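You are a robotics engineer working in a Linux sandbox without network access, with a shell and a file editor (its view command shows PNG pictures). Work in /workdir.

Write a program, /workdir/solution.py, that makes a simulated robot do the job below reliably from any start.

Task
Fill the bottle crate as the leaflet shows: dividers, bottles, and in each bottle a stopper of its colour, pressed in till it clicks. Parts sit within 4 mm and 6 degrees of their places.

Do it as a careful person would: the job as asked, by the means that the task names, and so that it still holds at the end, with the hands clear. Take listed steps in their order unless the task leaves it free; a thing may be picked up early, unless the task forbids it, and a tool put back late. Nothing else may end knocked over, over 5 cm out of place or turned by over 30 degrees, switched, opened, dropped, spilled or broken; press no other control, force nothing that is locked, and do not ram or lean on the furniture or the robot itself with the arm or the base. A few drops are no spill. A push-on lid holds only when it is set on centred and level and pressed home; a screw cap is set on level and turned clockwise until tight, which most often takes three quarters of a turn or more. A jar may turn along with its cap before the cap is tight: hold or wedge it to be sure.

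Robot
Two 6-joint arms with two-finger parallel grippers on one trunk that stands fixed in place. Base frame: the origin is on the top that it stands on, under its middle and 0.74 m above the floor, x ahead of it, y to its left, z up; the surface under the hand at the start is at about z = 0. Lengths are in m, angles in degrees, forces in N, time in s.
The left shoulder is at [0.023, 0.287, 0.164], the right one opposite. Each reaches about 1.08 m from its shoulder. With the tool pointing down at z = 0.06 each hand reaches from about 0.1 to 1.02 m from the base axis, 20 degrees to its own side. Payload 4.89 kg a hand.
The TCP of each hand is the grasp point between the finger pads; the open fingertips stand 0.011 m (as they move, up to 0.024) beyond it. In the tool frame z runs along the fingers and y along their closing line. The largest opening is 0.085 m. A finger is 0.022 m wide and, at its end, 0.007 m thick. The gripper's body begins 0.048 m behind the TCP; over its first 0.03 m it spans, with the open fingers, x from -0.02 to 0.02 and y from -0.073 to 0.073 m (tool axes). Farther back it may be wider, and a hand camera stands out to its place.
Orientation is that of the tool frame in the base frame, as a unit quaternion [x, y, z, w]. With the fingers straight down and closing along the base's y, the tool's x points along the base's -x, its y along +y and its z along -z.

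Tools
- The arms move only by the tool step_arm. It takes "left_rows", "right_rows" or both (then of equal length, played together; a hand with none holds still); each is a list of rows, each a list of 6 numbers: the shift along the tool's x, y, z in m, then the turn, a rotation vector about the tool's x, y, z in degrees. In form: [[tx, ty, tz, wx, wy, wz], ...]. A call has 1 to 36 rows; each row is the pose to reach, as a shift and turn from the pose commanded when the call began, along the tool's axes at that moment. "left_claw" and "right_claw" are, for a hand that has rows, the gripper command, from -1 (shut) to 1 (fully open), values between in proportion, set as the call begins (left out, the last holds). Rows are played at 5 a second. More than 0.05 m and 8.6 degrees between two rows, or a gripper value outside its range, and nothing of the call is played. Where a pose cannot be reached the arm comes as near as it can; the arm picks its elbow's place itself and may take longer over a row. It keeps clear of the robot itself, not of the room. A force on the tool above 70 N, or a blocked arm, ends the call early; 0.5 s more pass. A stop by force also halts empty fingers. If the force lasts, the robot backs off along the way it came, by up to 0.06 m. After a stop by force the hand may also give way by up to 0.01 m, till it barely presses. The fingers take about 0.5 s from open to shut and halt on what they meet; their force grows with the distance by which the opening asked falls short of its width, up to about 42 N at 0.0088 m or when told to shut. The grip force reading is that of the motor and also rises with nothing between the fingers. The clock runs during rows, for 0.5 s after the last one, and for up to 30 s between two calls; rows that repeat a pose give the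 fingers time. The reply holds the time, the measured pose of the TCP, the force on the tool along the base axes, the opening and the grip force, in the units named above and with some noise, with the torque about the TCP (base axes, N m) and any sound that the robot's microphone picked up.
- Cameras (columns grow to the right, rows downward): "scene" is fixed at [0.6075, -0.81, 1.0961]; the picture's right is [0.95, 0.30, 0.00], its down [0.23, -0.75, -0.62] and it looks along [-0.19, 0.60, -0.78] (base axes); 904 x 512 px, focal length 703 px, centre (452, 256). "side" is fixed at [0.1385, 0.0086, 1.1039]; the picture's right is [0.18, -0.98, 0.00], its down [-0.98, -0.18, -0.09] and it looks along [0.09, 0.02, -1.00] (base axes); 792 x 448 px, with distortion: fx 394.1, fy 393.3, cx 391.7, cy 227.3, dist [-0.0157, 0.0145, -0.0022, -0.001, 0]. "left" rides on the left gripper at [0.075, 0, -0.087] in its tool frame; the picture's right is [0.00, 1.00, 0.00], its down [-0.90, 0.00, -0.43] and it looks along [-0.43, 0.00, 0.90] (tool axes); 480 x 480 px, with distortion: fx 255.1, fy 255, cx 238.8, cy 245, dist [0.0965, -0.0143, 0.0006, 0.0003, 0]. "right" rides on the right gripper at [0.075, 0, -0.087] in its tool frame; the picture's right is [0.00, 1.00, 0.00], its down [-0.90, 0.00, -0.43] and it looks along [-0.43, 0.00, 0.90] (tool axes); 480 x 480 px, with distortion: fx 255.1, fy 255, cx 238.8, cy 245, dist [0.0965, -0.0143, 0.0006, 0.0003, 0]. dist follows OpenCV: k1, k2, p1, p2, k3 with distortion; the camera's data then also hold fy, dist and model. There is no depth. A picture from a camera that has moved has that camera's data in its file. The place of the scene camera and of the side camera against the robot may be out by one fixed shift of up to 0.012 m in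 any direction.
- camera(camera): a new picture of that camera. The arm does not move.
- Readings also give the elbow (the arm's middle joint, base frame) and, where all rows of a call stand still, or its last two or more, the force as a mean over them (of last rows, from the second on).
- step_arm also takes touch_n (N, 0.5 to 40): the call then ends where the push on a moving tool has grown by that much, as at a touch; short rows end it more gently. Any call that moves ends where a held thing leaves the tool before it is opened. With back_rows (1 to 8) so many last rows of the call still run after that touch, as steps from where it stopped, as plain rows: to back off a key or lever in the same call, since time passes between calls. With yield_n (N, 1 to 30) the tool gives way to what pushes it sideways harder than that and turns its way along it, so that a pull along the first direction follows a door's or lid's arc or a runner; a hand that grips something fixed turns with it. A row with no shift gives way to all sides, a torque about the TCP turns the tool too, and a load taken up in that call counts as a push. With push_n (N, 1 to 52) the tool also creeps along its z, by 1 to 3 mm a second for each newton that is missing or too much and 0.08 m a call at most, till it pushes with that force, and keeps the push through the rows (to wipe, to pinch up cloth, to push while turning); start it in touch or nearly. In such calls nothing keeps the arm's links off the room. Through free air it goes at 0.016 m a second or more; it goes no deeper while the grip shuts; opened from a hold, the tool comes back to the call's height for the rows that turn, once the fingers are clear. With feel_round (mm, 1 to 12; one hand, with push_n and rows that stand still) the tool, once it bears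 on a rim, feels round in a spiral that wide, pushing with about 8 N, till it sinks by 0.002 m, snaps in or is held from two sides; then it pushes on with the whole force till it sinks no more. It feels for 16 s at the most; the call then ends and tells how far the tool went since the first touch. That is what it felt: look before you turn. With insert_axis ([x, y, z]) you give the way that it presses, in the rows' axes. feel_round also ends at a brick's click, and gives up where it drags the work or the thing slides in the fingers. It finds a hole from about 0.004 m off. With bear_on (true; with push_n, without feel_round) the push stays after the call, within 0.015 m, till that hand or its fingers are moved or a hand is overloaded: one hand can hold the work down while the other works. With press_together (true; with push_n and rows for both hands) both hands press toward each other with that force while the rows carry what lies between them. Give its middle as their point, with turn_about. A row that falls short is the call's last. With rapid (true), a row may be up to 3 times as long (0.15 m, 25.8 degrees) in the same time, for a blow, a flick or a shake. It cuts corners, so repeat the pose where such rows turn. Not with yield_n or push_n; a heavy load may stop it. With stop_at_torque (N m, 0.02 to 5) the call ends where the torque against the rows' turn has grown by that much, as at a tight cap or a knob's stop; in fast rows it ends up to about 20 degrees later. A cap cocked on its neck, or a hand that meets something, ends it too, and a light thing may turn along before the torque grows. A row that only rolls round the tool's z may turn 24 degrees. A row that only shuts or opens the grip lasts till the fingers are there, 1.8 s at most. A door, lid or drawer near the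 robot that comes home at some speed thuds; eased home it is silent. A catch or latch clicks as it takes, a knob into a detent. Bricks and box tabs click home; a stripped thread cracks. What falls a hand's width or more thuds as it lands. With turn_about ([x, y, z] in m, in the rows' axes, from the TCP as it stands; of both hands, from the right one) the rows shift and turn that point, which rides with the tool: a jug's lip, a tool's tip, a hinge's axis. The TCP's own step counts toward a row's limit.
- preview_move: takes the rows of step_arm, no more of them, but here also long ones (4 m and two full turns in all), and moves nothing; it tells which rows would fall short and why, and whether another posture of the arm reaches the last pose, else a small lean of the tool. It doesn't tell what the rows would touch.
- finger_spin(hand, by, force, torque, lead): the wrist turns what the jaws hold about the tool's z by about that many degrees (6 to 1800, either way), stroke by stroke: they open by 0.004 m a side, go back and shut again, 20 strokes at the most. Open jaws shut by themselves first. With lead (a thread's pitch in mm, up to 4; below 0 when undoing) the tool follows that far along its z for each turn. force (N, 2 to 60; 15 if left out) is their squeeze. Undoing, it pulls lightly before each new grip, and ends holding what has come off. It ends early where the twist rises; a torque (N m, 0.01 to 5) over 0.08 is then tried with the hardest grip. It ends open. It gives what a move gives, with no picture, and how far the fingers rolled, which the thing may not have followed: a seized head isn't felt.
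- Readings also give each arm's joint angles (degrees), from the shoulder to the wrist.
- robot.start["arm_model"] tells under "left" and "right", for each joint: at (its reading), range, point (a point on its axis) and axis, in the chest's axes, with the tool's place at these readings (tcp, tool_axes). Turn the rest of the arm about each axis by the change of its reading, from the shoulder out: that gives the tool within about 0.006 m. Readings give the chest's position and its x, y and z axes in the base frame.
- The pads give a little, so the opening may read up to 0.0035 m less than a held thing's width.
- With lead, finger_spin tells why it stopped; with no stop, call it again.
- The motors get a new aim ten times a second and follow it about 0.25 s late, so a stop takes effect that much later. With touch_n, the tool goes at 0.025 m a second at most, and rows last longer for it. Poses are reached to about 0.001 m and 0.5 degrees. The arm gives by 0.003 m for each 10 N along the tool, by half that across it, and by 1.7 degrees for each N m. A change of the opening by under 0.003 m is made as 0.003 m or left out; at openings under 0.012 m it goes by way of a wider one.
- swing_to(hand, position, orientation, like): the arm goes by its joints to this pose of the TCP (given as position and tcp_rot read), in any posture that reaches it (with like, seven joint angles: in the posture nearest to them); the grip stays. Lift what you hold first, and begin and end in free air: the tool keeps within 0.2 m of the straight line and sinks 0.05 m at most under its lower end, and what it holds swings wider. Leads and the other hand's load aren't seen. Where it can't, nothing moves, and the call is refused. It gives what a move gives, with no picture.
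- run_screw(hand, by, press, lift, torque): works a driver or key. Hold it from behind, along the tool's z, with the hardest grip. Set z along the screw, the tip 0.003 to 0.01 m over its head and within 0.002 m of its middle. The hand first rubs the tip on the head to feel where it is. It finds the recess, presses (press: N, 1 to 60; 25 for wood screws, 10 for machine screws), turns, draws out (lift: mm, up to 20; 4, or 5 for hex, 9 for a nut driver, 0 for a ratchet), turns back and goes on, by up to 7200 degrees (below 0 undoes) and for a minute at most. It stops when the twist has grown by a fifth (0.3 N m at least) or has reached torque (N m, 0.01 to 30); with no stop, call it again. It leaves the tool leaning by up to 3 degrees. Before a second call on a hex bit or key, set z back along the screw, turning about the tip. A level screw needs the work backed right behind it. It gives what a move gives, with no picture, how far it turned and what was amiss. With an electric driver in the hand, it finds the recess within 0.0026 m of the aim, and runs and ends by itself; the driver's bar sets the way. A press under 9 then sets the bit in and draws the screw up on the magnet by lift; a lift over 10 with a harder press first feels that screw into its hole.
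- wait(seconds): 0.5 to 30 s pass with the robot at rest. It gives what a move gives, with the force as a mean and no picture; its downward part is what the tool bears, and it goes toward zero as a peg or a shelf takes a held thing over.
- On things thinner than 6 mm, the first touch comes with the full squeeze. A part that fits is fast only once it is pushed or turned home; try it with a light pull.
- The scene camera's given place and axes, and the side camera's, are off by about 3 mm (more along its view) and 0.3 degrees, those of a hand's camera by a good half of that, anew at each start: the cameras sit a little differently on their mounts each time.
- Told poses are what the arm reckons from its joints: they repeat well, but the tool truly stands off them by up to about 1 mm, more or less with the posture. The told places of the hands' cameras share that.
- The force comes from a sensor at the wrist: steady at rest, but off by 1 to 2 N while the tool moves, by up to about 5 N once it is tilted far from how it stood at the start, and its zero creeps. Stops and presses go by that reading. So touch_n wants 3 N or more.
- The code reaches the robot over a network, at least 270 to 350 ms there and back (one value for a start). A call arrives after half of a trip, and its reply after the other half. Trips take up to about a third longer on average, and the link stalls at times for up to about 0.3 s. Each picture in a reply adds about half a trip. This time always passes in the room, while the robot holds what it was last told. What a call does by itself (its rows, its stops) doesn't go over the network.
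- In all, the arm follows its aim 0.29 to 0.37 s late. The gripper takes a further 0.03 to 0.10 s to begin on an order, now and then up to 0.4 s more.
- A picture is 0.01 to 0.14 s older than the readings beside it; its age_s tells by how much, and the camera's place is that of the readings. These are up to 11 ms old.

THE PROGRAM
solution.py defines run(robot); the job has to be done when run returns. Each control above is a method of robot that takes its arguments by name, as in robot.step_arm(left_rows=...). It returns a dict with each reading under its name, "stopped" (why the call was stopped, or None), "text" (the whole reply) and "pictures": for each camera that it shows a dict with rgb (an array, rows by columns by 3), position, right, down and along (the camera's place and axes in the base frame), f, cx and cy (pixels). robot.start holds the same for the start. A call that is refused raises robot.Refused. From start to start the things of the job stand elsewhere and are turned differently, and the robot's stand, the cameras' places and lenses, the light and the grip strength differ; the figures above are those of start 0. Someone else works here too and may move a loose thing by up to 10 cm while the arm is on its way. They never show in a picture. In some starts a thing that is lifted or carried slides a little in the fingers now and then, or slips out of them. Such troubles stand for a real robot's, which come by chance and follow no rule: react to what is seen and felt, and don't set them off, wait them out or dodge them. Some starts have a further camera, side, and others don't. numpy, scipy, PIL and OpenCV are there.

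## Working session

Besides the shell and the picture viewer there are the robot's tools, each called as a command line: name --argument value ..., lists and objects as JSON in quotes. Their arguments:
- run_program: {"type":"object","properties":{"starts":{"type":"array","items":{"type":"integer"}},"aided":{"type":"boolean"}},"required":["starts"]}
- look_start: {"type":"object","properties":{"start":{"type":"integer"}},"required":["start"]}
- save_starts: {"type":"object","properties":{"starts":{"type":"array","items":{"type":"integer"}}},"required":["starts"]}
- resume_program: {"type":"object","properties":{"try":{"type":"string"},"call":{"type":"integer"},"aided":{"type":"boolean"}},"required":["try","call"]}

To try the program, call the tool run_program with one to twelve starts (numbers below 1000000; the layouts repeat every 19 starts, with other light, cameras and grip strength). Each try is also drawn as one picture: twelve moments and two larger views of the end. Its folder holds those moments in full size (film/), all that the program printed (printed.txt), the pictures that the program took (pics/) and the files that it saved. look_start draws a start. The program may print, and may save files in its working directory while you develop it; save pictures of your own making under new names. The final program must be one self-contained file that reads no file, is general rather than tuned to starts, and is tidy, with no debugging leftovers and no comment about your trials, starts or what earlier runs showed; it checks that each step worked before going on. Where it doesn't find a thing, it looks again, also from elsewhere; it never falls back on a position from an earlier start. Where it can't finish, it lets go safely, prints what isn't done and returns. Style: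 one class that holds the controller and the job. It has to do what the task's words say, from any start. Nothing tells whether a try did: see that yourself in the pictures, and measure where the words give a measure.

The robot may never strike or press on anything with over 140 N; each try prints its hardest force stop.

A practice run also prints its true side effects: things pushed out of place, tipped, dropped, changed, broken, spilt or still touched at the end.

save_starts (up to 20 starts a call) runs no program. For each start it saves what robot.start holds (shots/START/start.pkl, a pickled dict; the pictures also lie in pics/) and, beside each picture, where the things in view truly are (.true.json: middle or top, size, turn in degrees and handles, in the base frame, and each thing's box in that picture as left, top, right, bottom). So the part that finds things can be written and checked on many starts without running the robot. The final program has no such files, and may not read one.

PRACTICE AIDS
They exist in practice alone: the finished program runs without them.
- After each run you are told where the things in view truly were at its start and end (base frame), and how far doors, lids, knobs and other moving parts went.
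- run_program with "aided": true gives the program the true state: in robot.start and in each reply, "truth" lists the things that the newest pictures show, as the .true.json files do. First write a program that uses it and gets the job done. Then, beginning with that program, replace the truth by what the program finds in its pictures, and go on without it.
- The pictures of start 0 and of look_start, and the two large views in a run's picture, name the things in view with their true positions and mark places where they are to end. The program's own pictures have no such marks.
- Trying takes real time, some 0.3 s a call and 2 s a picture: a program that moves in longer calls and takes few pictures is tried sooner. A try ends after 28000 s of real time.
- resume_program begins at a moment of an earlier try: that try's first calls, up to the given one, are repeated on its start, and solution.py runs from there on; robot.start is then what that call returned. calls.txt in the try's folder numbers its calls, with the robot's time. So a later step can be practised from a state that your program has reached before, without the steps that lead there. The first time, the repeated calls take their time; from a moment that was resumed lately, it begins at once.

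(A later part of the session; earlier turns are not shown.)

```bash
cd /workdir; cat src/dev_common.py src/dev_real_only.py; cat src/35_fit.py
```

```text
import pickle, time, traceback, builtins
LOG=open("log.txt","w")
def print(*a): LOG.write(" ".join(map(str,a))+"\n"); LOG.flush()
def r3(v,n=3): return np.round(np.array(v,float),n).tolist()
class Spy:
    """logs calls, keeps pictures"""
    def __init__(s,robot):
        s.r=robot; s.start=robot.start; s.Refused=robot.Refused; s.shots=[]; s.truth=robot.start.get('truth'); s.c=None; s.n=0; s.state=robot.start
    def step_arm(s,**k):
        r=s.r.step_arm(**k); s.n+=1; s.state=r
        h='left' if 'left_rows' in k else 'right'
        extra=[l for l in r['text'].split('\n') if not re.match(r'(t:|left|right|chest|truth)',l)]
        o={a:b for a,b in k.items() if 'rows' not in a}
        tgt=s.c.displaced(s.c.aim[h],np.array(k[h+'_rows'][-1])); m=s.c.pose(r[h+'_position']); m[:3,:3]=Rotation.from_quat(r[h+'_tcp_rot']).as_matrix()
        print(f"    #{s.n} t{r['t']} {h[0]} n{len(k[h+'_rows'])}",{a:round(b,2) for a,b in o.items()},r[h+'_position'],'e',r3(s.c.offset(tgt,m)*[1e3,1e3,1e3,1,1,1],1),'F',r[h+'_wrist_force'],'T',r[h+'_torque'],'w',r[h+'_gripper_width'],' | '.join(extra).replace(' hand): the force on the tool changed by as much as was asked; the commanded pose now lies on the row',') TOUCH')[:150])
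        return r
    def camera(s,camera):
        r=s.r.camera(camera=camera); s.n+=1; s.truth=r.get('truth'); c=s.c
        p=dict(r['pictures'][camera]); 
        p['rgb']=None
        L=c.held[camera]
        s.shots.append(dict(n=s.n,hand=camera,pic=p,truth=s.truth,tag=getattr(c,'tag',''),caller=[f.name for f in traceback.extract_stack()[-4:-1]],
            state={k:v for k,v in c.state.items() if k not in('pictures','truth','arm_model','text')},
            things=[(t.kind,t.colour,t.pose.copy(),t.serial) for t in c.things],flags={t.serial:(t.askew,t.measured,t.packed) for t in c.things},fallen=set(c.fallen),held=L and (L.thing.serial,L.grip.copy()),mount=c.mount[camera].copy()))
        print(f"    #{s.n} picture {len(s.shots)-1} {camera}")
        return r
    def preview_move(s,**k):
        r=s.r.preview_move(**k); s.n+=1
        if 'short' in r['text']: print('    PREVIEW',r['text'][:20],r['text'][r['text'].find('('):][:150])
        return r
    def __getattr__(s,k): return getattr(s.r,k)
def add(s,kind,colour,P):
    x=s.new_thing(kind,colour); x.pose=P; s.things.append(x); return x
class Logged:
    add=add
    def complete(s,seat):
        s.tag=f"{seat.kind} {seat.colour} {r3(seat.pose[:2,3])}"; print("STEP",s.tag,"cpu %.0f"%time.process_time()); ok=super().complete(seat); print("RESULT",s.tag,ok); return ok
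    def pick(s,o,spots): print('  pick',o.hand,o.part.kind,r3(o.part.pose[:2,3]),'lean %.0f cost %.2f'%(180-s.tilt_of(o.track[-1]),o.cost)); return super().pick(o,spots)
    def insert(s,*a): print('  insert'); return super().insert(*a)
    def put_down(s,*a): print('  put_down'); return super().put_down(*a)
    def advance(s,seat):
        try: return super().advance(seat)
        except (RuntimeError,s.robot.Refused): raise
        except Exception: print('CRASH',traceback.format_exc()); raise
    def drag(s,p,o): print('  drag',p.kind,r3(s.middle_of(p)),'by',r3(s.apply(o.move,s.middle_of(p))-s.middle_of(p)),'turn %.0f'%s.yaw_of(o.move),'pinch'*o.pinch,'cost %.2f'%o.cost); return super().drag(p,o)
    def press_home(s,*a): print('  press'); return super().press_home(*a)
def drive(robot,cls):
    spy=Spy(robot); c=cls(spy); spy.c=c
    try: c.run(); print('END t',c.state['t'],'cpu %.0f'%time.process_time())
    except Exception: print('CRASH',traceback.format_exc())
    if getattr(robot,'fake',0)!=1: pickle.dump(dict(shots=spy.shots,start=dict(robot.start)),open('shots.pkl','wb'))
    return c
class Real(Logged,CrateFiller):
    def true_of(s,thing,far=0.04):
        T=s.robot.truth or []
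        C=[t for t in T if t['name'].split()[-1]==thing.kind and thing.colour in(None,t['name'].split()[0])]
        d=[s.apply(thing.pose,[0,0,t['size'][2]/2])-t['centre'] for t in C]
        if not d: return None,None
        i=int(np.argmin([np.linalg.norm(v) for v in d]))
        return (C[i],d[i]) if np.linalg.norm(d[i])<far*(2 if thing.kind=='leaflet' else 1) else (None,None)
    def err(s,thing):
        t,d=s.true_of(thing)
        if t is None: return 'notruth'
        e=f"err {r3(d*1e3,1)} tilt {s.tilt_of(thing.pose):.1f}/{t['tilt']}"
        if thing.kind in('crate','divider'): e+=f" dyaw {(s.yaw_of(thing.pose)-t['yaw']+90)%180-90:.1f}"
        return e
    def study(s,view):
        before=list(s.things); super().study(view)
        nm=lambda x:f"{x.colour or ''} {x.kind}#{x.serial} {r3(x.pose[:2,3])}"
        for x in before:
            if x not in s.things: print('      gone',nm(x),s.err(x))
        for x in s.things:
            if x not in before: print('      new',nm(x),'askew'*x.askew,s.err(x),'GHOST' if s.robot.truth and s.true_of(x)[0] is None else '')
            elif x.askew: print('      askew',nm(x),len(x.clues),s.err(x))
    def fit(s,view,*a):
        r=super().fit(view,*a); view.shares=getattr(view,'shares',[])+[round(float(r),2)]; return r
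    def measure(s,thing,view):
        b=thing.pose.copy(); view.shares=[]; ok=super().measure(thing,view)
        print(f"  measure {thing.kind}#{thing.serial} {ok} share {max(view.shares,default=-1):.2f} moved {r3((thing.pose-b)[:3,3]*1e3,1)}",s.err(thing)); return ok
    def measure_load(s,hand,view):
        L=s.held[hand]; b=L.grip.copy(); view.shares=[]; r=super().measure_load(hand,view)
        print(f"  measure_load {L.thing.kind} {view.shares} change {r3(s.offset(b,L.grip)*[1e3,1e3,1e3,1,1,1],1)}",s.err(L.thing)); return r
    def calibrate(s,view):
        super().calibrate(view); print('  calibrate',view.hand,'%.2f'%s.mount_trust[view.hand],r3(s.offset(s.told_mount[view.hand],s.mount[view.hand])*[1e3,1e3,1e3,1,1,1],1))
CLS=Real
def run(robot): return drive(robot,CLS)

    # ------------------------------------------------------------------ measuring things by their edges

    @classmethod
    @functools.cache
    def edges_of(cls, kind):
        """Convex pieces whose outlines show as edges: the solid ones, and flat ones that face up."""
        if kind == "bottle":
            rings = cls.BOTTLE_NECK[-1:], cls.BOTTLE_MOUTH, cls.BOTTLE_BODY[-1:]
            return ([cls.lathe(cls.BOTTLE_BODY), cls.lathe(cls.BOTTLE_NECK[1:])],
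                    [cls.lathe(ring) for ring in rings])
        if kind == "stopper":
            return ([cls.lathe(cls.STOPPER_HEAD), cls.lathe(cls.STOPPER_SHANK)],
                    [cls.lathe(cls.STOPPER_HEAD[-1:])])
        if kind == "pads":
            return [], [np.array([(-z, side * y, 0.011) for y in cls.PAD_Y for z in cls.PAD_Z])
                        for side in (-1, 1)]
        size = getattr(cls, kind.upper())
        tops = [size, size - (2 * cls.CRATE_WALL, 2 * cls.CRATE_WALL, 0)]
        return [cls.box(size)], [cls.box(top, low=1) for top in tops[:1 + (kind == "crate")]]

    def edge_points(self, view, thing):
        """Points on the edges of a thing that the view shows, and the picture's normal at each."""
        eye = view.lens[:3, 3]
        solids, flats = ([self.apply(thing.pose, piece) for piece in pieces]
                         for pieces in self.edges_of(thing.kind))
        solids.sort(key=lambda piece: np.linalg.norm(piece.mean(axis=0) - eye))
        steepest = 0.95 if thing.kind == "stopper" else np.inf
        flats = [piece for piece in flats
                 if 0.15 < self.unit(eye - piece.mean(axis=0)) @ thing.pose[:3, 2] < steepest]
        points, normals = [], []
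        for index, piece in enumerate(flats + solids):
            local = (piece - eye) @ view.lens[:3, :3]
            flat = np.float32(local[:, :2] / np.maximum(local[:, 2:], 0.002))
            hull = cv2.convexHull(flat * 100, returnPoints=False).ravel()
            loop = piece[np.r_[hull, hull[0]]]
            way = np.r_[0, np.cumsum(np.linalg.norm(np.diff(loop, axis=0), axis=1))]
            marks = np.arange(0, way[-1], np.linalg.norm(piece.mean(axis=0) - eye) / 160)
            here, before, after = (np.transpose([np.interp(marks + step, way, axis, period=way[-1])
                                                 for axis in loop.T]) for step in (0, -0.0008, 0.0008))
            pixels = self.project(view, here)
            first = self.unit(pixels - self.project(view, before))
            second = self.unit(self.project(view, after) - pixels)
            hidden = ~view.free
            if index >= len(flats):
                hidden = hidden | self.paint(view, flats[:1] + solids[:index - len(flats)])
            clear = cv2.erode(np.uint8(~hidden), np.ones((5, 5)), borderValue=0)
            shown = (self.sample(clear, pixels[None])[0] > 0.99) & (np.sum(first * second, 1) > 0.9)
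            points.append(here[shown])
            normals.append(self.unit(first + second)[shown] @ [[0, -1], [1, 0]])
        points, normals = np.concatenate(points), np.concatenate(normals)
        sight = eye - points
        shares = np.linspace(0, 0.8, 40)[:, None, None]
        shown = self.room_at(points + shares * sight, [thing]).min(axis=0) > 0.001
        return points[shown], normals[shown]

    def edge_strength(self, view, pixels, normals, offsets):
        """How fast the colour changes across each edge point, at each offset along its normal."""
        grid = pixels[:, None] + offsets[:, None] * normals[:, None]
        along = normals[:, None, ::-1] * (1, -1)
        image = cv2.GaussianBlur(np.float32(view.rgb), (0, 0), 0.7)
        colours = np.mean([self.sample(image, grid + step * along) for step in (-1, 0, 1)], axis=0)
        change = np.gradient(colours, offsets, axis=1)
        change -= 0.6 * change.mean(axis=2, keepdims=True)
        return np.linalg.norm(change, axis=2) / (10 + np.sqrt(colours.mean(axis=(1, 2))))[:, None]

    def fit(self, view, thing, frame, spread):
        """Moves a thing until its edges lie on those in a view. Returns the share that do.

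        spread: how far it may be off, as shifts along and turns about the axes of frame.
        """
        def pose_at(steps):
            return self.displaced(frame, steps * spread) @ relative

        relative, steps, share = np.linalg.solve(frame, thing.pose), np.zeros(6), 0
        offsets = np.arange(-20, 20.1, 0.25)
        for search in (True, False, False):
            points, normals = self.edge_points(view, thing)
            if len(points) < 20:
                return 0
            pixels, own = self.project(view, points), self.apply(np.linalg.inv(thing.pose), points)
            slopes = np.transpose([np.sum((self.project(view, self.apply(pose_at(steps + nudge), own))
                                           - pixels) * normals, axis=1) for nudge in np.eye(6) / 50]) * 50
            weights = np.sum(slopes * np.linalg.solve(slopes.T @ slopes + np.eye(6), slopes.T).T, axis=1)
            weights = np.sqrt(weights / weights.mean())
            strength = self.edge_strength(view, pixels, normals, offsets)
            change = self.best_change(strength, offsets, slopes, weights) if search else np.zeros(6)
            for width in (1.2, 0.8, 0.8) if search else (0.8, 0.6, 0.6):
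                gaps, firmness = self.nearest_edges(strength, offsets, slopes @ change)
                trust = weights * firmness / (1 + (gaps / width) ** 2) ** 2
                change += np.linalg.solve(slopes.T * trust @ slopes + np.eye(6),
                                          slopes.T @ (trust * gaps) - steps - change)
            steps += change
            thing.pose = pose_at(steps)
            share = np.average(firmness * np.exp(-gaps ** 2 / 2), weights=weights)
        return share

    @staticmethod
    def nearest_edges(strength, offsets, expected):
        """For each point the way to the nearest clear edge, and from 0 to 1 how clear that is."""
        left, middle, right = strength[:, :-2], strength[:, 1:-1], strength[:, 2:]
        apart = offsets[1:-1] - expected[:, None]
        firmness = middle ** 2 / (middle ** 2 + 0.12 ** 2) * ((middle > left) & (middle >= right))
        pick = np.arange(len(expected)), np.argmax(firmness * np.exp(-apart ** 2 / 4), axis=1)
        fine = (right - left)[pick] / np.maximum((4 * middle - 2 * left - 2 * right)[pick], 1e-6)
        return apart[pick] + np.clip(fine, -0.5, 0.5) * (offsets[1] - offsets[0]), firmness[pick]

    def best_change(self, strength, offsets, slopes, weights):
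        """The change of pose, in spreads, that puts the most points on edges: a narrowing search."""
        sharp = strength - ndimage.uniform_filter1d(strength, 33, axis=1) / 2
        worth = sharp / (np.abs(sharp) + 0.2) * weights[:, None] / len(weights)
        best = np.zeros((1, 6))
        for blur, scatter in zip((6, 5, 4, 3, 2, 2, 1), 0.62 ** np.arange(7)):
            smooth = ndimage.gaussian_filter1d(worth, blur, axis=1)
            tries = np.resize(best, (1500, 6))
            fresh = self.random.normal(size=tries.shape) * scatter
            tries = np.r_[best, tries + fresh * (self.random.uniform(size=tries.shape) < 0.7)]
            columns = np.int32(np.clip((tries @ slopes.T - offsets[0]) * 4 + 0.5, 0, len(offsets) - 1))
            scores = smooth[np.arange(len(smooth)), columns].sum(axis=1) - 0.004 * np.sum(tries ** 2, 1)
            best = tries[np.argsort(-scores)[:25]]
        return best[0]

    def calibrate(self, view):
        """Finds how a camera truly sits on its hand, from the pads of the open fingers."""
        placed = view.tool @ self.pose(pitch=90)
        pads = SimpleNamespace(kind="pads", pose=placed)
        bare = SimpleNamespace(**{**vars(view), "free": np.ones_like(view.free)})
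        share = self.fit(bare, pads, view.tool, (0.003, 0.002, 0.003, 0, 0, 0.2))
        if share > self.mount_trust[view.hand]:
            self.mount_trust[view.hand] = share
            lens = placed @ np.linalg.solve(pads.pose, view.lens)
            self.mount[view.hand] = np.linalg.solve(view.tool, lens)
            vars(view).update(vars(self.view_from(view.hand, self.joints(view.hand), view.tool)))

    def rests_near(self, view, thing):
        """The ways in which a part may rest on a level top with its middle on the same line of sight."""
        eye, middle = view.lens[:3, 3], self.middle_of(thing)
        own = self.apply(np.linalg.inv(thing.pose), middle)
        ground = self.ground_under(middle) * (middle[2] > 0.027)
        rests = self.resting_poses(thing.kind, ground)
        if thing.kind == "divider" and ground != self.RACK[2]:
            rests[0] = self.pose((0, 0, ground))
        if thing.kind == "stopper":
            poses = [self.pose(yaw=self.yaw_of(thing.pose) + yaw) @ rest for rest in rests
                     for yaw in (range(0, 360, 30) if 1 < self.tilt_of(rest) < 179 else [0])]
        else:
            turns = self.turns_of(thing.kind, 3)
            poses = np.concatenate([self.pose(yaw=yaw) @ rest @ turns
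                                    for rest in rests for yaw in range(0, 360, 2)])
            poses = [poses[np.argmax(np.sum(poses[:, :3, :3] * thing.pose[:3, :3], axis=(1, 2)))]]
        for pose in poses:
            at = self.apply(pose, own)
            pose[:2, 3] += (eye + (middle - eye) * (at[2] - eye[2]) / (middle[2] - eye[2]) - at)[:2]
        return poses

    def measure(self, thing, view):
        """Finds a thing's exact pose in a close view. Returns whether it shows there."""
        if thing not in self.things:
            return False
        before, loose_stopper = thing.pose, thing.kind == "stopper" and not thing.packed
        rise = 0.0015 * (thing.kind == "crate" or thing.packed and thing.kind != "bottle")
        level = np.array([0.004, 0.004, rise, 0, 0, 12 if loose_stopper else 3])
        starts = [(pose, level) for pose in (self.rests_near(view, thing) if loose_stopper or thing.askew
                                             else [before])]
        if thing.askew:
            starts.append((before, np.repeat([0.003, 2.5], 3)))
        shares, poses = [], []
        for start, spread in starts:
            thing.pose = start
            shares.append(self.fit(view, thing, self.pose(self.middle_of(thing)), spread))
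            poses.append(self.raised(thing.pose, (start[2, 3] - thing.pose[2, 3]) * (spread is level)))
        best, clues = 0, []
        if len(starts) > 1:
            clues = [self.clues(view, thing)] + [clue for _, clue in thing.clues]
            support = self.support(thing, np.array(poses), clues)
            if thing.askew and np.linalg.norm(self.offset(poses[0], poses[-1])[3:]) < 15:
                support[-1] = support[0]
            freedom = np.array([spread is not level for _, spread in starts])
            best = np.argmax(shares + 0.6 * support / max(support.max(), 1) - 0.08 * freedom)
        thing.measured = shares[best] > (0.65 if thing.kind == "divider" else 0.48)
        thing.pose, thing.misses = (poses[best], 0) if thing.measured else (before, thing.misses)
        if thing.measured:
            self.orient(thing, before, clues[:1])
        self.follow_crate()
        return thing.measured

    def measure_load(self, hand, view):
        """Finds how the held part sits in the fingers: it may have slid down and turned in them.

        The further a guess is from how the part was taken, the better it has to fit.
        """
        load, best = self.held[hand], 0.5
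        pivot = self.pose(self.apply(view.tool, (0, 0, 0.012)), self.yaw_of(view.tool))
        across, turn = (0.0008, 2) if load.thing.kind == "stopper" else (0.002, 4)
        firm, loose = (across, 0.001, 0.0012, 0.4, 0.5, 0.4), (across, 0.001, 0.003, 0.4, turn, 0.4)
        taken = view.tool @ load.grip
        guesses = (0, firm, 0), (0, loose, 0.04), (0.009, loose, 0.1), (0.018, loose, 0.1)
        for slide, spread, handicap in guesses:
            load.thing.pose = self.raised(taken, -slide)
            share = self.fit(view, load.thing, pivot, spread) - handicap
            risen = (load.thing.pose @ np.linalg.solve(taken, pivot) - pivot)[2, 3]
            if share > best and risen < 0.0025:
                best, load.grip = share, np.linalg.solve(view.tool, load.thing.pose)
        load.thing.pose = view.tool @ load.grip
```

```bash
cd /workdir; cat src/dev_dropdiv_tail.py; ./mk real dropdiv; sed -n '/def orient/,/^    def [a-z]*(/p' src/30_find.py src/35_fit.py src/40_survey.py | head -60
```

```text
class Drop(Real):
    due=None; armed=False
    def seats(s): return super().seats()[:2]
    def complete(s,seat):
        if not hasattr(s,'rng'): s.rng=np.random.default_rng(int(s.robot.start['pictures']['left']['rgb'].sum()))
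        s.armed=True; return super().complete(seat)
    def play(s,hand,poses,opening=None,**k):
        if s.held[hand] and s.armed and not k:
            if s.due is None: s.due=int(s.rng.integers(4,16))
            if s.due<len(poses):
                n,s.due,s.armed=s.due,None,False; L=s.held[hand]
                if n: super().play(hand,poses[:n])
                print('DROP',L.thing.kind,r3((s.aim[hand]@L.grip)[:3,3]))
                super().play(hand,poses[n:n+1],L.hold.width+.008); return super().play(hand,[s.aim[hand]]*3,0)
            s.due-=len(poses)
        return super().play(hand,poses,opening,**k)
CLS=Drop
    def orient(self, thing, before, clues):
        """Settles which long edge of a fallen divider has the slot: the same as in the pose before,
        unless the clues speak against that more plainly than earlier ones did for it."""
        if thing.kind != "divider" or not thing.askew:
            return
        pieces, lead = [corners for corners, _ in self.pieces_of(thing.kind, thing.colour)], 0
        poses = sorted((thing.pose, thing.pose @ self.pose((0, 0, self.DIVIDER[2]), 0, 180)),
                       key=lambda pose: -pose[:3, 2] @ before[:3, 2])
        for clue in clues:
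            same, turned = (self.paint(clue.view, self.apply(pose, pieces)) for pose in poses)
            solid, slot = (clue.votes[0][part & clue.view.free] for part in (same & ~turned, turned & ~same))
            if len(solid) and len(slot):
                lead += (solid.mean() - slot.mean()) * min(len(solid), len(slot))
        thing.pose = poses[int(lead < -thing.slot_trust)]
        thing.slot_trust = min(max(thing.slot_trust, abs(lead)), self.PLAIN_SLOT)

    def discover(self, view, kinds):
```

run_program --starts '[93,94,95,96,97,98]' --aided true

```text
start 93: the program ran to its end; ended at 328 s after 154 calls; force stops 0; side effects: none; picture: runs/053_start93/film.png
truly, at the start (base frame, m): slotted divider middle [0.48, -0.128, 0.044], turned 3.0 degrees; slotted divider middle [0.483, -0.184, 0.044], turned 3.0 degrees; cream liqueur bottle middle [0.185, 0.179, 0.075], turned 88.0 degrees; cream liqueur bottle middle [0.424, 0.271, 0.075], turned 89.0 degrees; red liqueur bottle middle [0.381, 0.434, 0.075], turned -75.0 degrees; red liqueur bottle middle [0.472, 0.372, 0.075], turned -94.0 degrees; green liqueur bottle middle [0.433, 0.546, 0.075], turned 149.0 degrees; green liqueur bottle middle [0.214, 0.314, 0.075], turned -179.0 degrees; cream stopper middle [0.298, -0.317, 0.015], turned 176.0 degrees; cream stopper middle [0.469, 0.016, 0.015], turned 131.0 degrees; red stopper middle [0.19, -0.14, 0.015], turned -63.0 degrees; red stopper middle [0.089, -0.243, 0.015], turned -1.0 degrees; green stopper middle [0.217, -0.061, 0.015], turned -4.0 degrees; green stopper middle [0.15, -0.245, 0.015], turned 101.0 degrees; divider rack middle [0.481, -0.156, 0.013], turned 3.0 degrees; leaflet middle [0.648, 0.177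, 0.133], turned -96.0 degrees
truly, at the end (base frame, m): slotted divider middle [0.356, 0.059, 0.04], turned 0.0 degrees; slotted divider middle [0.357, 0.12, 0.04], turned -1.0 degrees; cream liqueur bottle middle [0.185, 0.179, 0.075], turned 88.0 degrees; cream liqueur bottle middle [0.424, 0.271, 0.075], turned 89.0 degrees; red liqueur bottle middle [0.381, 0.434, 0.075], turned -75.0 degrees; red liqueur bottle middle [0.472, 0.372, 0.075], turned -94.0 degrees; green liqueur bottle middle [0.433, 0.546, 0.075], turned 149.0 degrees; green liqueur bottle middle [0.214, 0.314, 0.075], turned -179.0 degrees; cream stopper middle [0.298, -0.317, 0.015], turned 176.0 degrees; cream stopper middle [0.469, 0.016, 0.015], turned 131.0 degrees; red stopper middle [0.19, -0.14, 0.015], turned -63.0 degrees; red stopper middle [0.089, -0.243, 0.015], turned -1.0 degrees; green stopper middle [0.217, -0.061, 0.015], turned -4.0 degrees; green stopper middle [0.15, -0.245, 0.015], turned 101.0 degrees; bottle crate middle [0.357, 0.089, 0.035], turned -90.0 degrees; stopper block middle [0.314, -0.185, 0.01], turned -90.0 degrees

start 94: the program ran to its end; ended at 347 s after 162 calls; force stops 0; side effects: none; picture: runs/053_start94/film.png
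truly, at the start (base frame, m): slotted divider middle [0.522, -0.279, 0.044], turned -8.0 degrees; slotted divider middle [0.513, -0.334, 0.044], turned -8.0 degrees; cream liqueur bottle middle [0.505, -0.045, 0.075], turned -49.0 degrees; cream liqueur bottle middle [0.345, 0.142, 0.075], turned 18.0 degrees; red liqueur bottle middle [0.435, 0.309, 0.075], turned -28.0 degrees; red liqueur bottle middle [0.459, 0.057, 0.075], turned 159.0 degrees; green liqueur bottle middle [0.482, -0.164, 0.075], turned -163.0 degrees; green liqueur bottle middle [0.222, 0.07, 0.075], turned -19.0 degrees; cream stopper middle [0.656, -0.304, 0.015], turned -143.0 degrees; cream stopper middle [0.206, -0.044, 0.015], turned 92.0 degrees; red stopper middle [0.387, -0.526, 0.015], turned 69.0 degrees; red stopper middle [0.185, -0.244, 0.015], turned 121.0 degrees; green stopper middle [0.44, -0.449, 0.015], turned -69.0 degrees; green stopper middle [0.106, -0.27, 0.015], turned 137.0 degrees; leaflet middle [0.667, 0.028, 0.133], turned -90.0 degrees; divider rack middle [0.517, -0.307, 0.013], turned -8.0 degrees
truly, at the end (base frame, m): slotted divider middle [0.358, -0.078, 0.04], turned -1.0 degrees; slotted divider middle [0.357, -0.139, 0.04], turned 180.0 degrees; cream liqueur bottle middle [0.505, -0.045, 0.075], turned -49.0 degrees; cream liqueur bottle middle [0.345, 0.142, 0.075], turned 18.0 degrees; red liqueur bottle middle [0.435, 0.309, 0.075], turned -28.0 degrees; red liqueur bottle middle [0.459, 0.057, 0.075], turned 159.0 degrees; green liqueur bottle middle [0.482, -0.164, 0.075], turned -163.0 degrees; green liqueur bottle middle [0.222, 0.07, 0.075], turned -19.0 degrees; cream stopper middle [0.656, -0.304, 0.015], turned -143.0 degrees; cream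 stopper middle [0.206, -0.044, 0.015], turned 92.0 degrees; red stopper middle [0.387, -0.526, 0.015], turned 69.0 degrees; red stopper middle [0.185, -0.244, 0.015], turned 121.0 degrees; green stopper middle [0.44, -0.449, 0.015], turned -69.0 degrees; green stopper middle [0.106, -0.27, 0.015], turned 137.0 degrees; bottle crate middle [0.358, -0.108, 0.035], turned -91.0 degrees

start 95: the program ran to its end; ended at 564 s after 233 calls; force stops 0; side effects: none; picture: runs/053_start95/film.png
truly, at the start (base frame, m): slotted divider middle [0.569, -0.204, 0.044], turned -28.0 degrees; slotted divider middle [0.543, -0.254, 0.044], turned -28.0 degrees; cream liqueur bottle middle [0.354, 0.149, 0.075], turned -31.0 degrees; cream liqueur bottle middle [0.482, 0.241, 0.075], turned -45.0 degrees; red liqueur bottle middle [0.185, 0.103, 0.075], turned 0.0 degrees; red liqueur bottle middle [0.518, -0.087, 0.075], turned 8.0 degrees; green liqueur bottle middle [0.096, 0.117, 0.075], turned 156.0 degrees; green liqueur bottle middle [0.196, 0.394, 0.075], turned 75.0 degrees; cream stopper middle [0.161, -0.057, 0.015], turned 79.0 degrees; cream stopper middle [0.157, -0.165, 0.015], turned -65.0 degrees; red stopper middle [0.362, -0.148, 0.015], turned -15.0 degrees; red stopper middle [0.28, -0.414, 0.013], turned 177.0 degrees; green stopper middle [0.434, -0.353, 0.015], turned -148.0 degrees; green stopper middle [0.136, -0.109, 0.015], turned -95.0 degrees; leaflet middle [0.674, 0.11, 0.133], turned -90.0 degrees; bottle crate middle [0.36, -0.01, 0.035], turned -90.0 degrees
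truly, at the end (base frame, m): slotted divider middle [0.361, -0.041, 0.04], turned 179.0 degrees; slotted divider middle [0.362, 0.021, 0.04], turned 180.0 degrees; cream liqueur bottle middle [0.354, 0.149, 0.075], turned -31.0 degrees; cream liqueur bottle middle [0.482, 0.241, 0.075], turned -45.0 degrees; red liqueur bottle middle [0.185, 0.103, 0.075], turned 0.0 degrees; red liqueur bottle middle [0.581, -0.44, 0.075], turned -33.0 degrees; green liqueur bottle middle [0.096, 0.117, 0.075], turned 156.0 degrees; green liqueur bottle middle [0.36, 0.402, 0.075], turned 62.0 degrees; cream stopper middle [0.161, -0.057, 0.015], turned 79.0 degrees; cream stopper middle [0.157, -0.165, 0.015], turned -65.0 degrees; red stopper middle [0.362, -0.148, 0.015], turned -15.0 degrees; red stopper middle [0.28, -0.414, 0.013], turned 177.0 degrees; green stopper middle [0.434, -0.353, 0.015], turned -148.0 degrees; green stopper middle [0.136, -0.109, 0.015], turned -95.0 degrees; bottle crate middle [0.361, -0.01, 0.035], turned -90.0 degrees; leaflet middle [0.674, 0.11, 0.133], turned -90.0 degrees

start 96: the program ran to its end; ended at 476 s after 234 calls; force stops 0; side effects: none; picture: runs/053_start96/film.png
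truly, at the start (base frame, m): slotted divider middle [0.523, -0.112, 0.044], turned -5.0 degrees; slotted divider middle [0.519, -0.168, 0.044], turned -5.0 degrees; cream liqueur bottle middle [0.208, -0.076, 0.075], turned -72.0 degrees; cream liqueur bottle middle [0.235, 0.33, 0.075], turned 3.0 degrees; red liqueur bottle middle [0.419, 0.319, 0.075], turned 69.0 degrees; red liqueur bottle middle [0.178, 0.382, 0.075], turned 176.0 degrees; green liqueur bottle middle [0.324, 0.29, 0.075], turned -178.0 degrees; green liqueur bottle middle [0.217, 0.147, 0.075], turned 85.0 degrees; cream stopper middle [0.385, -0.059, 0.015], turned -160.0 degrees; cream stopper middle [0.52, -0.259, 0.015], turned -161.0 degrees; red stopper middle [0.213, 0.021, 0.015], turned 131.0 degrees; red stopper middle [0.609, -0.033, 0.015], turned -74.0 degrees; green stopper middle [0.099, -0.113, 0.015], turned -15.0 degrees; green stopper middle [0.486, 0.109, 0.015], turned 135.0 degrees; leaflet middle [0.636, 0.218, 0.133], turned -85.0 degrees; divider rack middle [0.521, -0.14, 0.013], turned -5.0 degrees
truly, at the end (base frame, m): slotted divider middle [0.36, 0.06, 0.04], turned -1.0 degrees; slotted divider middle [0.361, 0.121, 0.04], turned 0.0 degrees; cream liqueur bottle middle [0.208, -0.076, 0.075], turned -72.0 degrees; cream liqueur bottle middle [0.235, 0.33, 0.075], turned 3.0 degrees; red liqueur bottle middle [0.419, 0.319, 0.075], turned 69.0 degrees; red liqueur bottle middle [0.178, 0.382, 0.075], turned 176.0 degrees; green liqueur bottle middle [0.324, 0.29, 0.075], turned -178.0 degrees; green liqueur bottle middle [0.217, 0.147, 0.075], turned 85.0 degrees; cream stopper middle [0.385, -0.059, 0.015], turned -160.0 degrees; cream stopper middle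 [0.52, -0.259, 0.015], turned -161.0 degrees; red stopper middle [0.213, 0.021, 0.015], turned 131.0 degrees; red stopper middle [0.609, -0.033, 0.015], turned -74.0 degrees; green stopper middle [0.099, -0.113, 0.015], turned -15.0 degrees; green stopper middle [0.486, 0.109, 0.015], turned 135.0 degrees; bottle crate middle [0.36, 0.091, 0.035], turned -90.0 degrees; leaflet middle [0.636, 0.218, 0.133], turned -85.0 degrees

start 97: the program ran to its end; ended at 844 s after 385 calls; force stops 0; side effects: none; picture: runs/053_start97/film.png
truly, at the start (base frame, m): slotted divider middle [0.532, -0.09, 0.044], turned -2.0 degrees; slotted divider middle [0.531, -0.146, 0.044], turned -2.0 degrees; cream liqueur bottle middle [0.201, 0.105, 0.075], turned 86.0 degrees; cream liqueur bottle middle [0.423, 0.243, 0.075], turned -111.0 degrees; red liqueur bottle middle [0.209, 0.356, 0.075], turned -27.0 degrees; red liqueur bottle middle [0.445, 0.53, 0.075], turned 70.0 degrees; green liqueur bottle middle [0.176, 0.22, 0.075], turned 125.0 degrees; green liqueur bottle middle [0.469, 0.358, 0.075], turned -144.0 degrees; cream stopper middle [0.199, 0.011, 0.015], turned 6.0 degrees; cream stopper middle [0.095, -0.129, 0.015], turned 172.0 degrees; red stopper middle [0.614, -0.216, 0.015], turned -141.0 degrees; red stopper middle [0.483, -0.036, 0.015], turned -89.0 degrees; green stopper middle [0.43, -0.25, 0.013], turned 106.0 degrees; green stopper middle [0.266, -0.065, 0.015], turned 41.0 degrees; divider rack middle [0.531, -0.118, 0.013], turned -2.0 degrees; leaflet middle [0.674, 0.21, 0.133], turned -90.0 degrees
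truly, at the end (base frame, m): slotted divider middle [0.365, 0.056, 0.04], turned 0.0 degrees; slotted divider middle [0.363, 0.119, 0.04], turned 0.0 degrees; cream liqueur bottle middle [0.201, 0.105, 0.075], turned 86.0 degrees; cream liqueur bottle middle [0.423, 0.243, 0.075], turned -111.0 degrees; red liqueur bottle middle [0.209, 0.356, 0.075], turned -27.0 degrees; red liqueur bottle middle [0.445, 0.53, 0.075], turned 70.0 degrees; green liqueur bottle middle [0.176, 0.22, 0.075], turned 125.0 degrees; green liqueur bottle middle [0.469, 0.358, 0.075], turned -144.0 degrees; cream stopper middle [0.199, 0.011, 0.015], turned 6.0 degrees; cream stopper middle [0.095, -0.129, 0.015], turned 172.0 degrees; red stopper middle [0.614, -0.216, 0.015], turned -141.0 degrees; red stopper middle [0.533, 0.03, 0.015], turned 84.0 degrees; green stopper middle [0.43, -0.25, 0.013], turned 106.0 degrees; green stopper middle [0.266, -0.065, 0.015], turned 41.0 degrees; bottle crate middle [0.364, 0.088, 0.035], turned -90.0 degrees; stopper block middle [0.34, -0.206, 0.01], turned -81.0 degrees

start 98: the program ran to its end; ended at 275 s after 129 calls; force stops 0; side effects: none; picture: runs/053_start98/film.png
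truly, at the start (base frame, m): slotted divider middle [0.415, -0.205, 0.044], turned 9.0 degrees; slotted divider middle [0.424, -0.261, 0.044], turned 9.0 degrees; cream liqueur bottle middle [0.332, 0.193, 0.075], turned 10.0 degrees; cream liqueur bottle middle [0.398, 0.319, 0.075], turned 125.0 degrees; red liqueur bottle middle [0.188, -0.002, 0.075], turned -19.0 degrees; red liqueur bottle middle [0.5, 0.101, 0.075], turned 72.0 degrees; green liqueur bottle middle [0.218, 0.11, 0.075], turned 38.0 degrees; green liqueur bottle middle [0.207, 0.3, 0.075], turned -61.0 degrees; cream stopper middle [0.337, -0.333, 0.015], turned 99.0 degrees; cream stopper middle [0.385, -0.478, 0.015], turned -125.0 degrees; red stopper middle [0.342, -0.184, 0.015], turned -169.0 degrees; red stopper middle [0.155, -0.069, 0.015], turned 5.0 degrees; green stopper middle [0.2, -0.388, 0.015], turned -123.0 degrees; green stopper middle [0.483, -0.109, 0.015], turned -160.0 degrees; leaflet middle [0.648, 0.144, 0.133], turned -91.0 degrees; bottle crate middle [0.36, -0.01, 0.035], turned -90.0 degrees
truly, at the end (base frame, m): slotted divider middle [0.358, -0.041, 0.04], turned 0.0 degrees; slotted divider middle [0.358, 0.021, 0.04], turned 0.0 degrees; cream liqueur bottle middle [0.332, 0.193, 0.075], turned 10.0 degrees; cream liqueur bottle middle [0.398, 0.319, 0.075], turned 125.0 degrees; red liqueur bottle middle [0.188, -0.002, 0.075], turned -19.0 degrees; red liqueur bottle middle [0.5, 0.101, 0.075], turned 72.0 degrees; green liqueur bottle middle [0.218, 0.11, 0.075], turned 38.0 degrees; green liqueur bottle middle [0.207, 0.3, 0.075], turned -61.0 degrees; cream stopper middle [0.337, -0.333, 0.015], turned 99.0 degrees; cream stopper middle [0.385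, -0.478, 0.015], turned -125.0 degrees; red stopper middle [0.342, -0.184, 0.015], turned -169.0 degrees; red stopper middle [0.155, -0.069, 0.015], turned 5.0 degrees; green stopper middle [0.2, -0.388, 0.015], turned -123.0 degrees; green stopper middle [0.483, -0.109, 0.015], turned -160.0 degrees; bottle crate middle [0.358, -0.01, 0.035], turned -90.0 degrees; stopper block middle [0.219, -0.24, 0.01], turned -101.0 degrees
```

```bash
cd /workdir; ./sumup 053; for s in 93 94 95 96 97 98; do echo == $s;  ./story runs/053_start$s "" 700; grep -c orient runs/053_start$s/log.txt; grep -E "tilt (1[5-8][0-9])" runs/053_start$s/log.txt | head -5; done
```

```text
== 053_start93 snaps 0 thuds 1 leant 0 puts 2 END t 327.6 cpu 46 The crate is filled.
      2    the divider slipped out of the fingers.
== 053_start94 snaps 0 thuds 1 leant 0 puts 1 END t 346.2 cpu 37 The crate is filled.
      2    the divider slipped out of the fingers.
== 053_start95 snaps 0 thuds 1 leant 0 puts 4 END t 564.0 cpu 87 The crate is filled.
      1    the divider slipped out of the fingers.
      1    the divider stopped 62 mm above its seat.
      1    the divider slipped out of the fingers.
== 053_start96 snaps 0 thuds 1 leant 0 puts 0 END t 475.1 cpu 88 The crate is filled.
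      3    the divider slipped out of the fingers.
== 053_start97 snaps 0 thuds 0 leant 0 puts 4 END t 843.4 cpu 160 The crate is filled.
      1    the divider slipped out of the fingers.
      1    no divider can be reached.
      1    the divider slipped out of the fingers.
      1    no divider can be reached.
      2    the divider does not show where it should be.
      1    the divider stopped 22 mm above its seat.
      1    the divider stopped 24 mm above its seat.
      1    the divider did not stay as it was set down.
      2    the divider does not show where it should be.
== 053_start98 snaps 0 thuds 0 leant 0 puts 0 END t 274.3 cpu 34 The crate is filled.
      2    the divider slipped out of the fingers.
== 93
divider None:  Pld0 ins DROP[0.437,0.005,0.096] !divider slipped. Prd0 ins press => True
divider None:  Prd9 put DROP[0.478,0.015,0.206] !divider slipped. Pld8 put Prd45 ins press => True
END t 327.6 cpu 46
0
== 94
divider None:  Prd0 ins DROP[0.53,-0.279,0.099] !divider slipped. Pld6 ins press => True
divider None:  Prd0 ins DROP[0.51,-0.324,0.205] !divider slipped. Prd16 put Pld46 ins press => True
END t 346.2 cpu 37
0
== 95
divider None:  Prd0 ins DROP[0.576,-0.203,0.099] !divider slipped. Pld0 ins !divider stopped 62 mm above. ins press => True
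divider None:  Prd15 put DROP[0.576,-0.172,0.291] !divider slipped. Prb0 put Prb15 put DRAG DRAG DRAG DRAG Prd14 put Prd46 ins press => True
END t 564.0 cpu 87
0
== 96
divider None:  Pld0 !divider slipped. Pld2 ins DROP[0.528,-0.114,0.1] !divider slipped. Prd0 ins press => True
divider None:  Prd9 ins DROP[0.475,-0.05,0.1] !divider slipped. Pld2 ins press => True
END t 475.1 cpu 88
0
      new  divider#830 [0.465, -0.076] askew err [-4.3, -14.9, 10.8] tilt 163.4/0 dyaw -1.9 
      gone  divider#830 [0.465, -0.076] err [-4.3, -14.9, 10.8] tilt 163.4/0 dyaw -1.9
== 97
divider None:  Pld0 ins DROP[0.528,-0.147,0.091] !divider slipped. Prd16 Prd15 ins press => True
divider None:  !no divider can be reached. Prd6 ins DROP[0.477,-0.026,0.1] !divider slipped. Pld20 !no divider can be reached. Pld23 put Pld71 Prd7 put Pld46 !divider does not show. Pld77 Pld77 !divider does not show. Pld77 Pld47 ins !divider stopped 22 mm above. ins !divider stopped 24 mm above. put !divider did not stay as it was set down. Pld15 !divider does not show. Prd15 !divider does not show. Prd15 put Prd46 ins press => True
END t 843.4 cpu 160
0
      new red stopper#501 [0.533, 0.031]  err [0.2, 0.9, 0.0] tilt 180.0/180 
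== 98
divider None:  Pld0 ins DROP[0.382,-0.042,0.112] !divider slipped. Prd0 ins press => True
divider None:  Prd25 ins DROP[0.349,-0.026,0.122] !divider slipped. Pld4 ins press => True
END t 274.3 cpu 34
0
      new red stopper#73 [0.341, -0.186]  err [-0.6, -2.0, -0.0] tilt 180.0/180 
```

```bash
cd /workdir; ./mk; cp solution.py v/final_c.py; rm -rf v/src_ctx14; cp -r src v/src_ctx14; grep -nE "^(class|def|import|from)" solution.py; awk 'length>110' solution.py | wc -l; wc -l solution.py; grep -nE "open\(|pickle|truth|imwrite|\.save|start [0-9]|TODO" solution.py; tail -8 solution.py; python3 -m pyflakes solution.py 2>&1 | head; sed -n 1,175p solution.py
```

```text
2:import collections
3:import functools
4:import itertools
5:import re
6:from types import SimpleNamespace
8:import cv2
9:import numpy as np
10:from scipy import ndimage
11:from scipy.optimize import least_squares
12:from scipy.spatial.transform import Rotation
15:class CrateFiller:
2060:def run(robot):
0
2061 solution.py
        left = list(itertools.dropwhile(self.complete, self.seats()))
        self.withdraw()
        names = [" ".join(filter(None, (seat.colour, seat.kind))) for seat in left]
        print("Not done: " + ", ".join(names) + "." if left else "The crate is filled.")


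def run(robot):
    CrateFiller(robot).run()
python3.13: No module named pyflakes
"""Fills the liqueur crate as its leaflet shows: dividers, bottles, stoppers."""
import collections
import functools
import itertools
import re
from types import SimpleNamespace

import cv2
import numpy as np
from scipy import ndimage
from scipy.optimize import least_squares
from scipy.spatial.transform import Rotation


class CrateFiller:
    """Controller and job. Lengths are in m, angles in degrees, poses are 4 x 4 matrices.

    The hand cameras keep a map of the things on the table. Each part is measured from close by before
    it is taken, and again together with its seat before it goes in by touch. A step that does not work
    out raises RuntimeError; the job then looks again and retries.

    The records that are passed around:
        thing   an entry of the map: kind, colour and pose; packed once it sits in the crate, home once
                it has been pressed in, fallen if it may lie on other things, askew if it may also lean
        view    a picture of a hand's camera, with the pose of its lens
        load    what a hand holds: the thing, the hold, and grip, the thing's pose in the tool frame
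        seat    a step of the leaflet: a sort of part and its pose in the crate
        target  a pose in the base frame at which a part can be set down
        option  a short track of tool poses for one hand, with its cost
    """

    HANDS = ("left", "right")

    # The arm's links.
    SHOULDER_HEIGHT, UPPER_ARM, FOREARM = 0.164, 0.425, 0.392
    WRIST_SIDE, WRIST_LINK, WRIST_TO_TCP = 0.134, 0.1, 0.242
    ARM_FOOT, FULL_OPENING = ((0.082, 0), (0.082, 0.1)), 0.085

    # Angles of shoulder and elbow that hold the hand high over the table.
    HIGH_POSTURES = ((0, 85), (-20, 100), (-12, 70), (15, 45), (-38, 105), (-20, 50))

    # The light side face of a finger's pad in the tool frame, with the fingers fully open.
    PAD_Y, PAD_Z = (0.044, 0.0491), (-0.0268, 0.0069)

    # The parts. Round ones are given as (radius, height) from the foot up.
    CRATE = np.array([0.204, 0.142, 0.07])
    CRATE_FLOOR, CRATE_WALL, CELL_PITCH = 0.008, 0.012, 0.062
    DIVIDER = np.array([0.127, 0.006, 0.064])
    RACK = np.array([0.1, 0.096, 0.026])
    RACK_FLOOR = 0.012
    BLOCK = np.array([0.17, 0.118, 0.02])
    LEAFLET = np.array([0.42, 0.186, 0.265])
    BOTTLE_BODY = ((0.0238, 0), (0.025, 0.003), (0.025, 0.088), (0.0244, 0.0955), (0.0222, 0.103),
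                   (0.0195, 0.109), (0.0153, 0.1142))
    BOTTLE_NECK = ((0.013, 0.117), (0.0147, 0.142), (0.0142, 0.15))
    BOTTLE_MOUTH = ((0.0088, 0.15),)
    STOPPER_HEAD = ((0.015, 0.014), (0.015, 0.0278), (0.0135, 0.03))
    STOPPER_SHANK = ((0.0075, 0), (0.009, 0.002), (0.009, 0.014))
    STOPPER_LYING_TILT, STOPPER_SEAT = 62, 0.136

    # The table's brown as log(g^2 / (r b)) and log(r / b) / 2, before a camera's own cast is known.
    TABLE_TONE = (-0.14, 0.23)
    PALE = {"wood", "cream", "milk", "paper"}

    # So many pixels show plainly on which side a divider has its slot.
    PLAIN_SLOT = 40

    # Where a part is tried until it finds its seat, in mm: along the tool's x and y, and higher up.
    ROUND_GROOVE = ((0, 0, 0), (0, 1.3, 0), (0, -1.3, 0), (0, 0, 9), (2, 0, 0), (-2, 0, 0),
                    (0, 2.4, 0), (0, -2.4, 0))
    ROUND_MOUTH = ((0, 0, 0), (2, 0, 0), (-2, 0, 0), (0, 2, 0), (0, -2, 0), (4, 0, 0), (-4, 0, 0))

    # The leaflet's columns from left to right, which is also the order of its steps.
    COLUMNS = ("cream", "red", "green")

    # The sorts of parts, as kind and colour. There are two of each.
    PARTS = (("divider", None), *itertools.product(("bottle", "stopper"), COLUMNS))

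    # The things on the table, from the smallest up.
    KINDS = ("stopper", "divider", "bottle", "rack", "block", "crate", "leaflet")

    def __init__(self, robot):
        self.robot = robot
        self.state = robot.start
        model = robot.start["arm_model"]
        self.foot = {h: np.array(model[h]["point"][0]) * [1, 1, 0] for h in self.HANDS}
        self.mirror = {"left": np.array([1.0, -1, 1]), "right": np.ones(3)}
        self.joint_range = {h: np.delete(model[h]["range"], 2, axis=0).T for h in self.HANDS}
        self.aim = {h: self.measured(h) for h in self.HANDS}
        self.told_mount = {h: np.linalg.solve(self.aim[h], self.lens_pose(robot.start["pictures"][h]))
                           for h in self.HANDS}
        self.mount = dict(self.told_mount)
        self.rays = {h: self.rays_of(robot.start["pictures"][h]) for h in self.HANDS}
        self.mount_trust = dict.fromkeys(self.HANDS, 0.7)
        self.held = dict.fromkeys(self.HANDS)
        self.random = np.random.default_rng(0)
        self.things = []
        self.surveyed = False
        self.fallen = set()
        self.lost = None
        self.crate_frame = self.pose(yaw=-90)
        self.table_tones = {h: [] for h in self.HANDS}
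        self.serial = itertools.count()
        self.clicks = 0
        self.last_pose = None
        self.failed_poses = []
        self.hold_uses = collections.Counter()
        self.cells = np.stack(np.meshgrid(np.arange(0, 0.85, 0.02), np.arange(-0.8, 0.9, 0.02), [0.02],
                                          indexing="ij"), axis=-1)[:, :, 0]
        self.unseen = np.ones(self.cells.shape[:2])
        self.table_votes = np.zeros((2, *self.unseen.shape))
        self.table_edges = np.zeros((2, 2))
        self.walls = np.max([self.arm_extent(h) for h in self.HANDS], axis=0) + 0.03

    # ------------------------------------------------------------------ poses

    @staticmethod
    def pose(position=(0, 0, 0), yaw=0.0, pitch=0.0):
        """A frame turned about z by yaw, then about its own y by pitch."""
        frame = np.eye(4)
        frame[:3, :3] = Rotation.from_euler("ZY", [yaw, pitch], degrees=True).as_matrix()
        frame[:3, 3] = position
        return frame

    @classmethod
    def tool_pose(cls, position, yaw=0.0, lean=0.0):
        """The tool pointing down; with lean above 0 its fingers swing to the camera's side."""
        return cls.pose(position, yaw, 180 + lean)

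    @classmethod
    def raised(cls, frame, height):
        return cls.pose((0, 0, height)) @ frame

    @classmethod
    def backed_off(cls, frame, distance):
        return frame @ cls.pose((0, 0, -distance))

    @staticmethod
    def apply(frame, points):
        return np.asarray(points, float) @ frame[:3, :3].T + frame[:3, 3]

    @staticmethod
    def offset(start, end):
        """Shift and rotation vector that lead from one pose to another, in the first one's axes."""
        step = np.linalg.solve(start, end)
        return np.r_[step[:3, 3], Rotation.from_matrix(step[:3, :3]).as_rotvec(degrees=True)]

    @staticmethod
    def displaced(frame, offset):
        step = np.eye(4)
        step[:3, :3] = Rotation.from_rotvec(offset[3:], degrees=True).as_matrix()
        step[:3, 3] = offset[:3]
        return frame @ step

    @classmethod
    def between(cls, start, end, shares):
        offset = cls.offset(start, end)
        return np.array([cls.displaced(start, offset * share) for share in shares])

    @staticmethod
    def yaw_of(frame):
        return np.degrees(np.arctan2(-frame[0, 1], frame[1, 1]))

    @staticmethod
    def tilt_of(frame):
        return np.degrees(np.arccos(np.clip(frame[..., 2, 2], -1, 1)))

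    # ------------------------------------------------------------------ kinematics

    def joints_for(self, hand, poses):
        """Joint angles (elbow up) for a stack of tool poses; NaN where out of reach."""
        poses = np.reshape(poses, (-1, 4, 4))
        mirror = self.mirror[hand]
        tool_x, tool_z = poses[:, :3, 0] * mirror, poses[:, :3, 2] * mirror
        wrist = (poses[:, :3, 3] - self.foot[hand]) * mirror - self.WRIST_TO_TCP * tool_z
```

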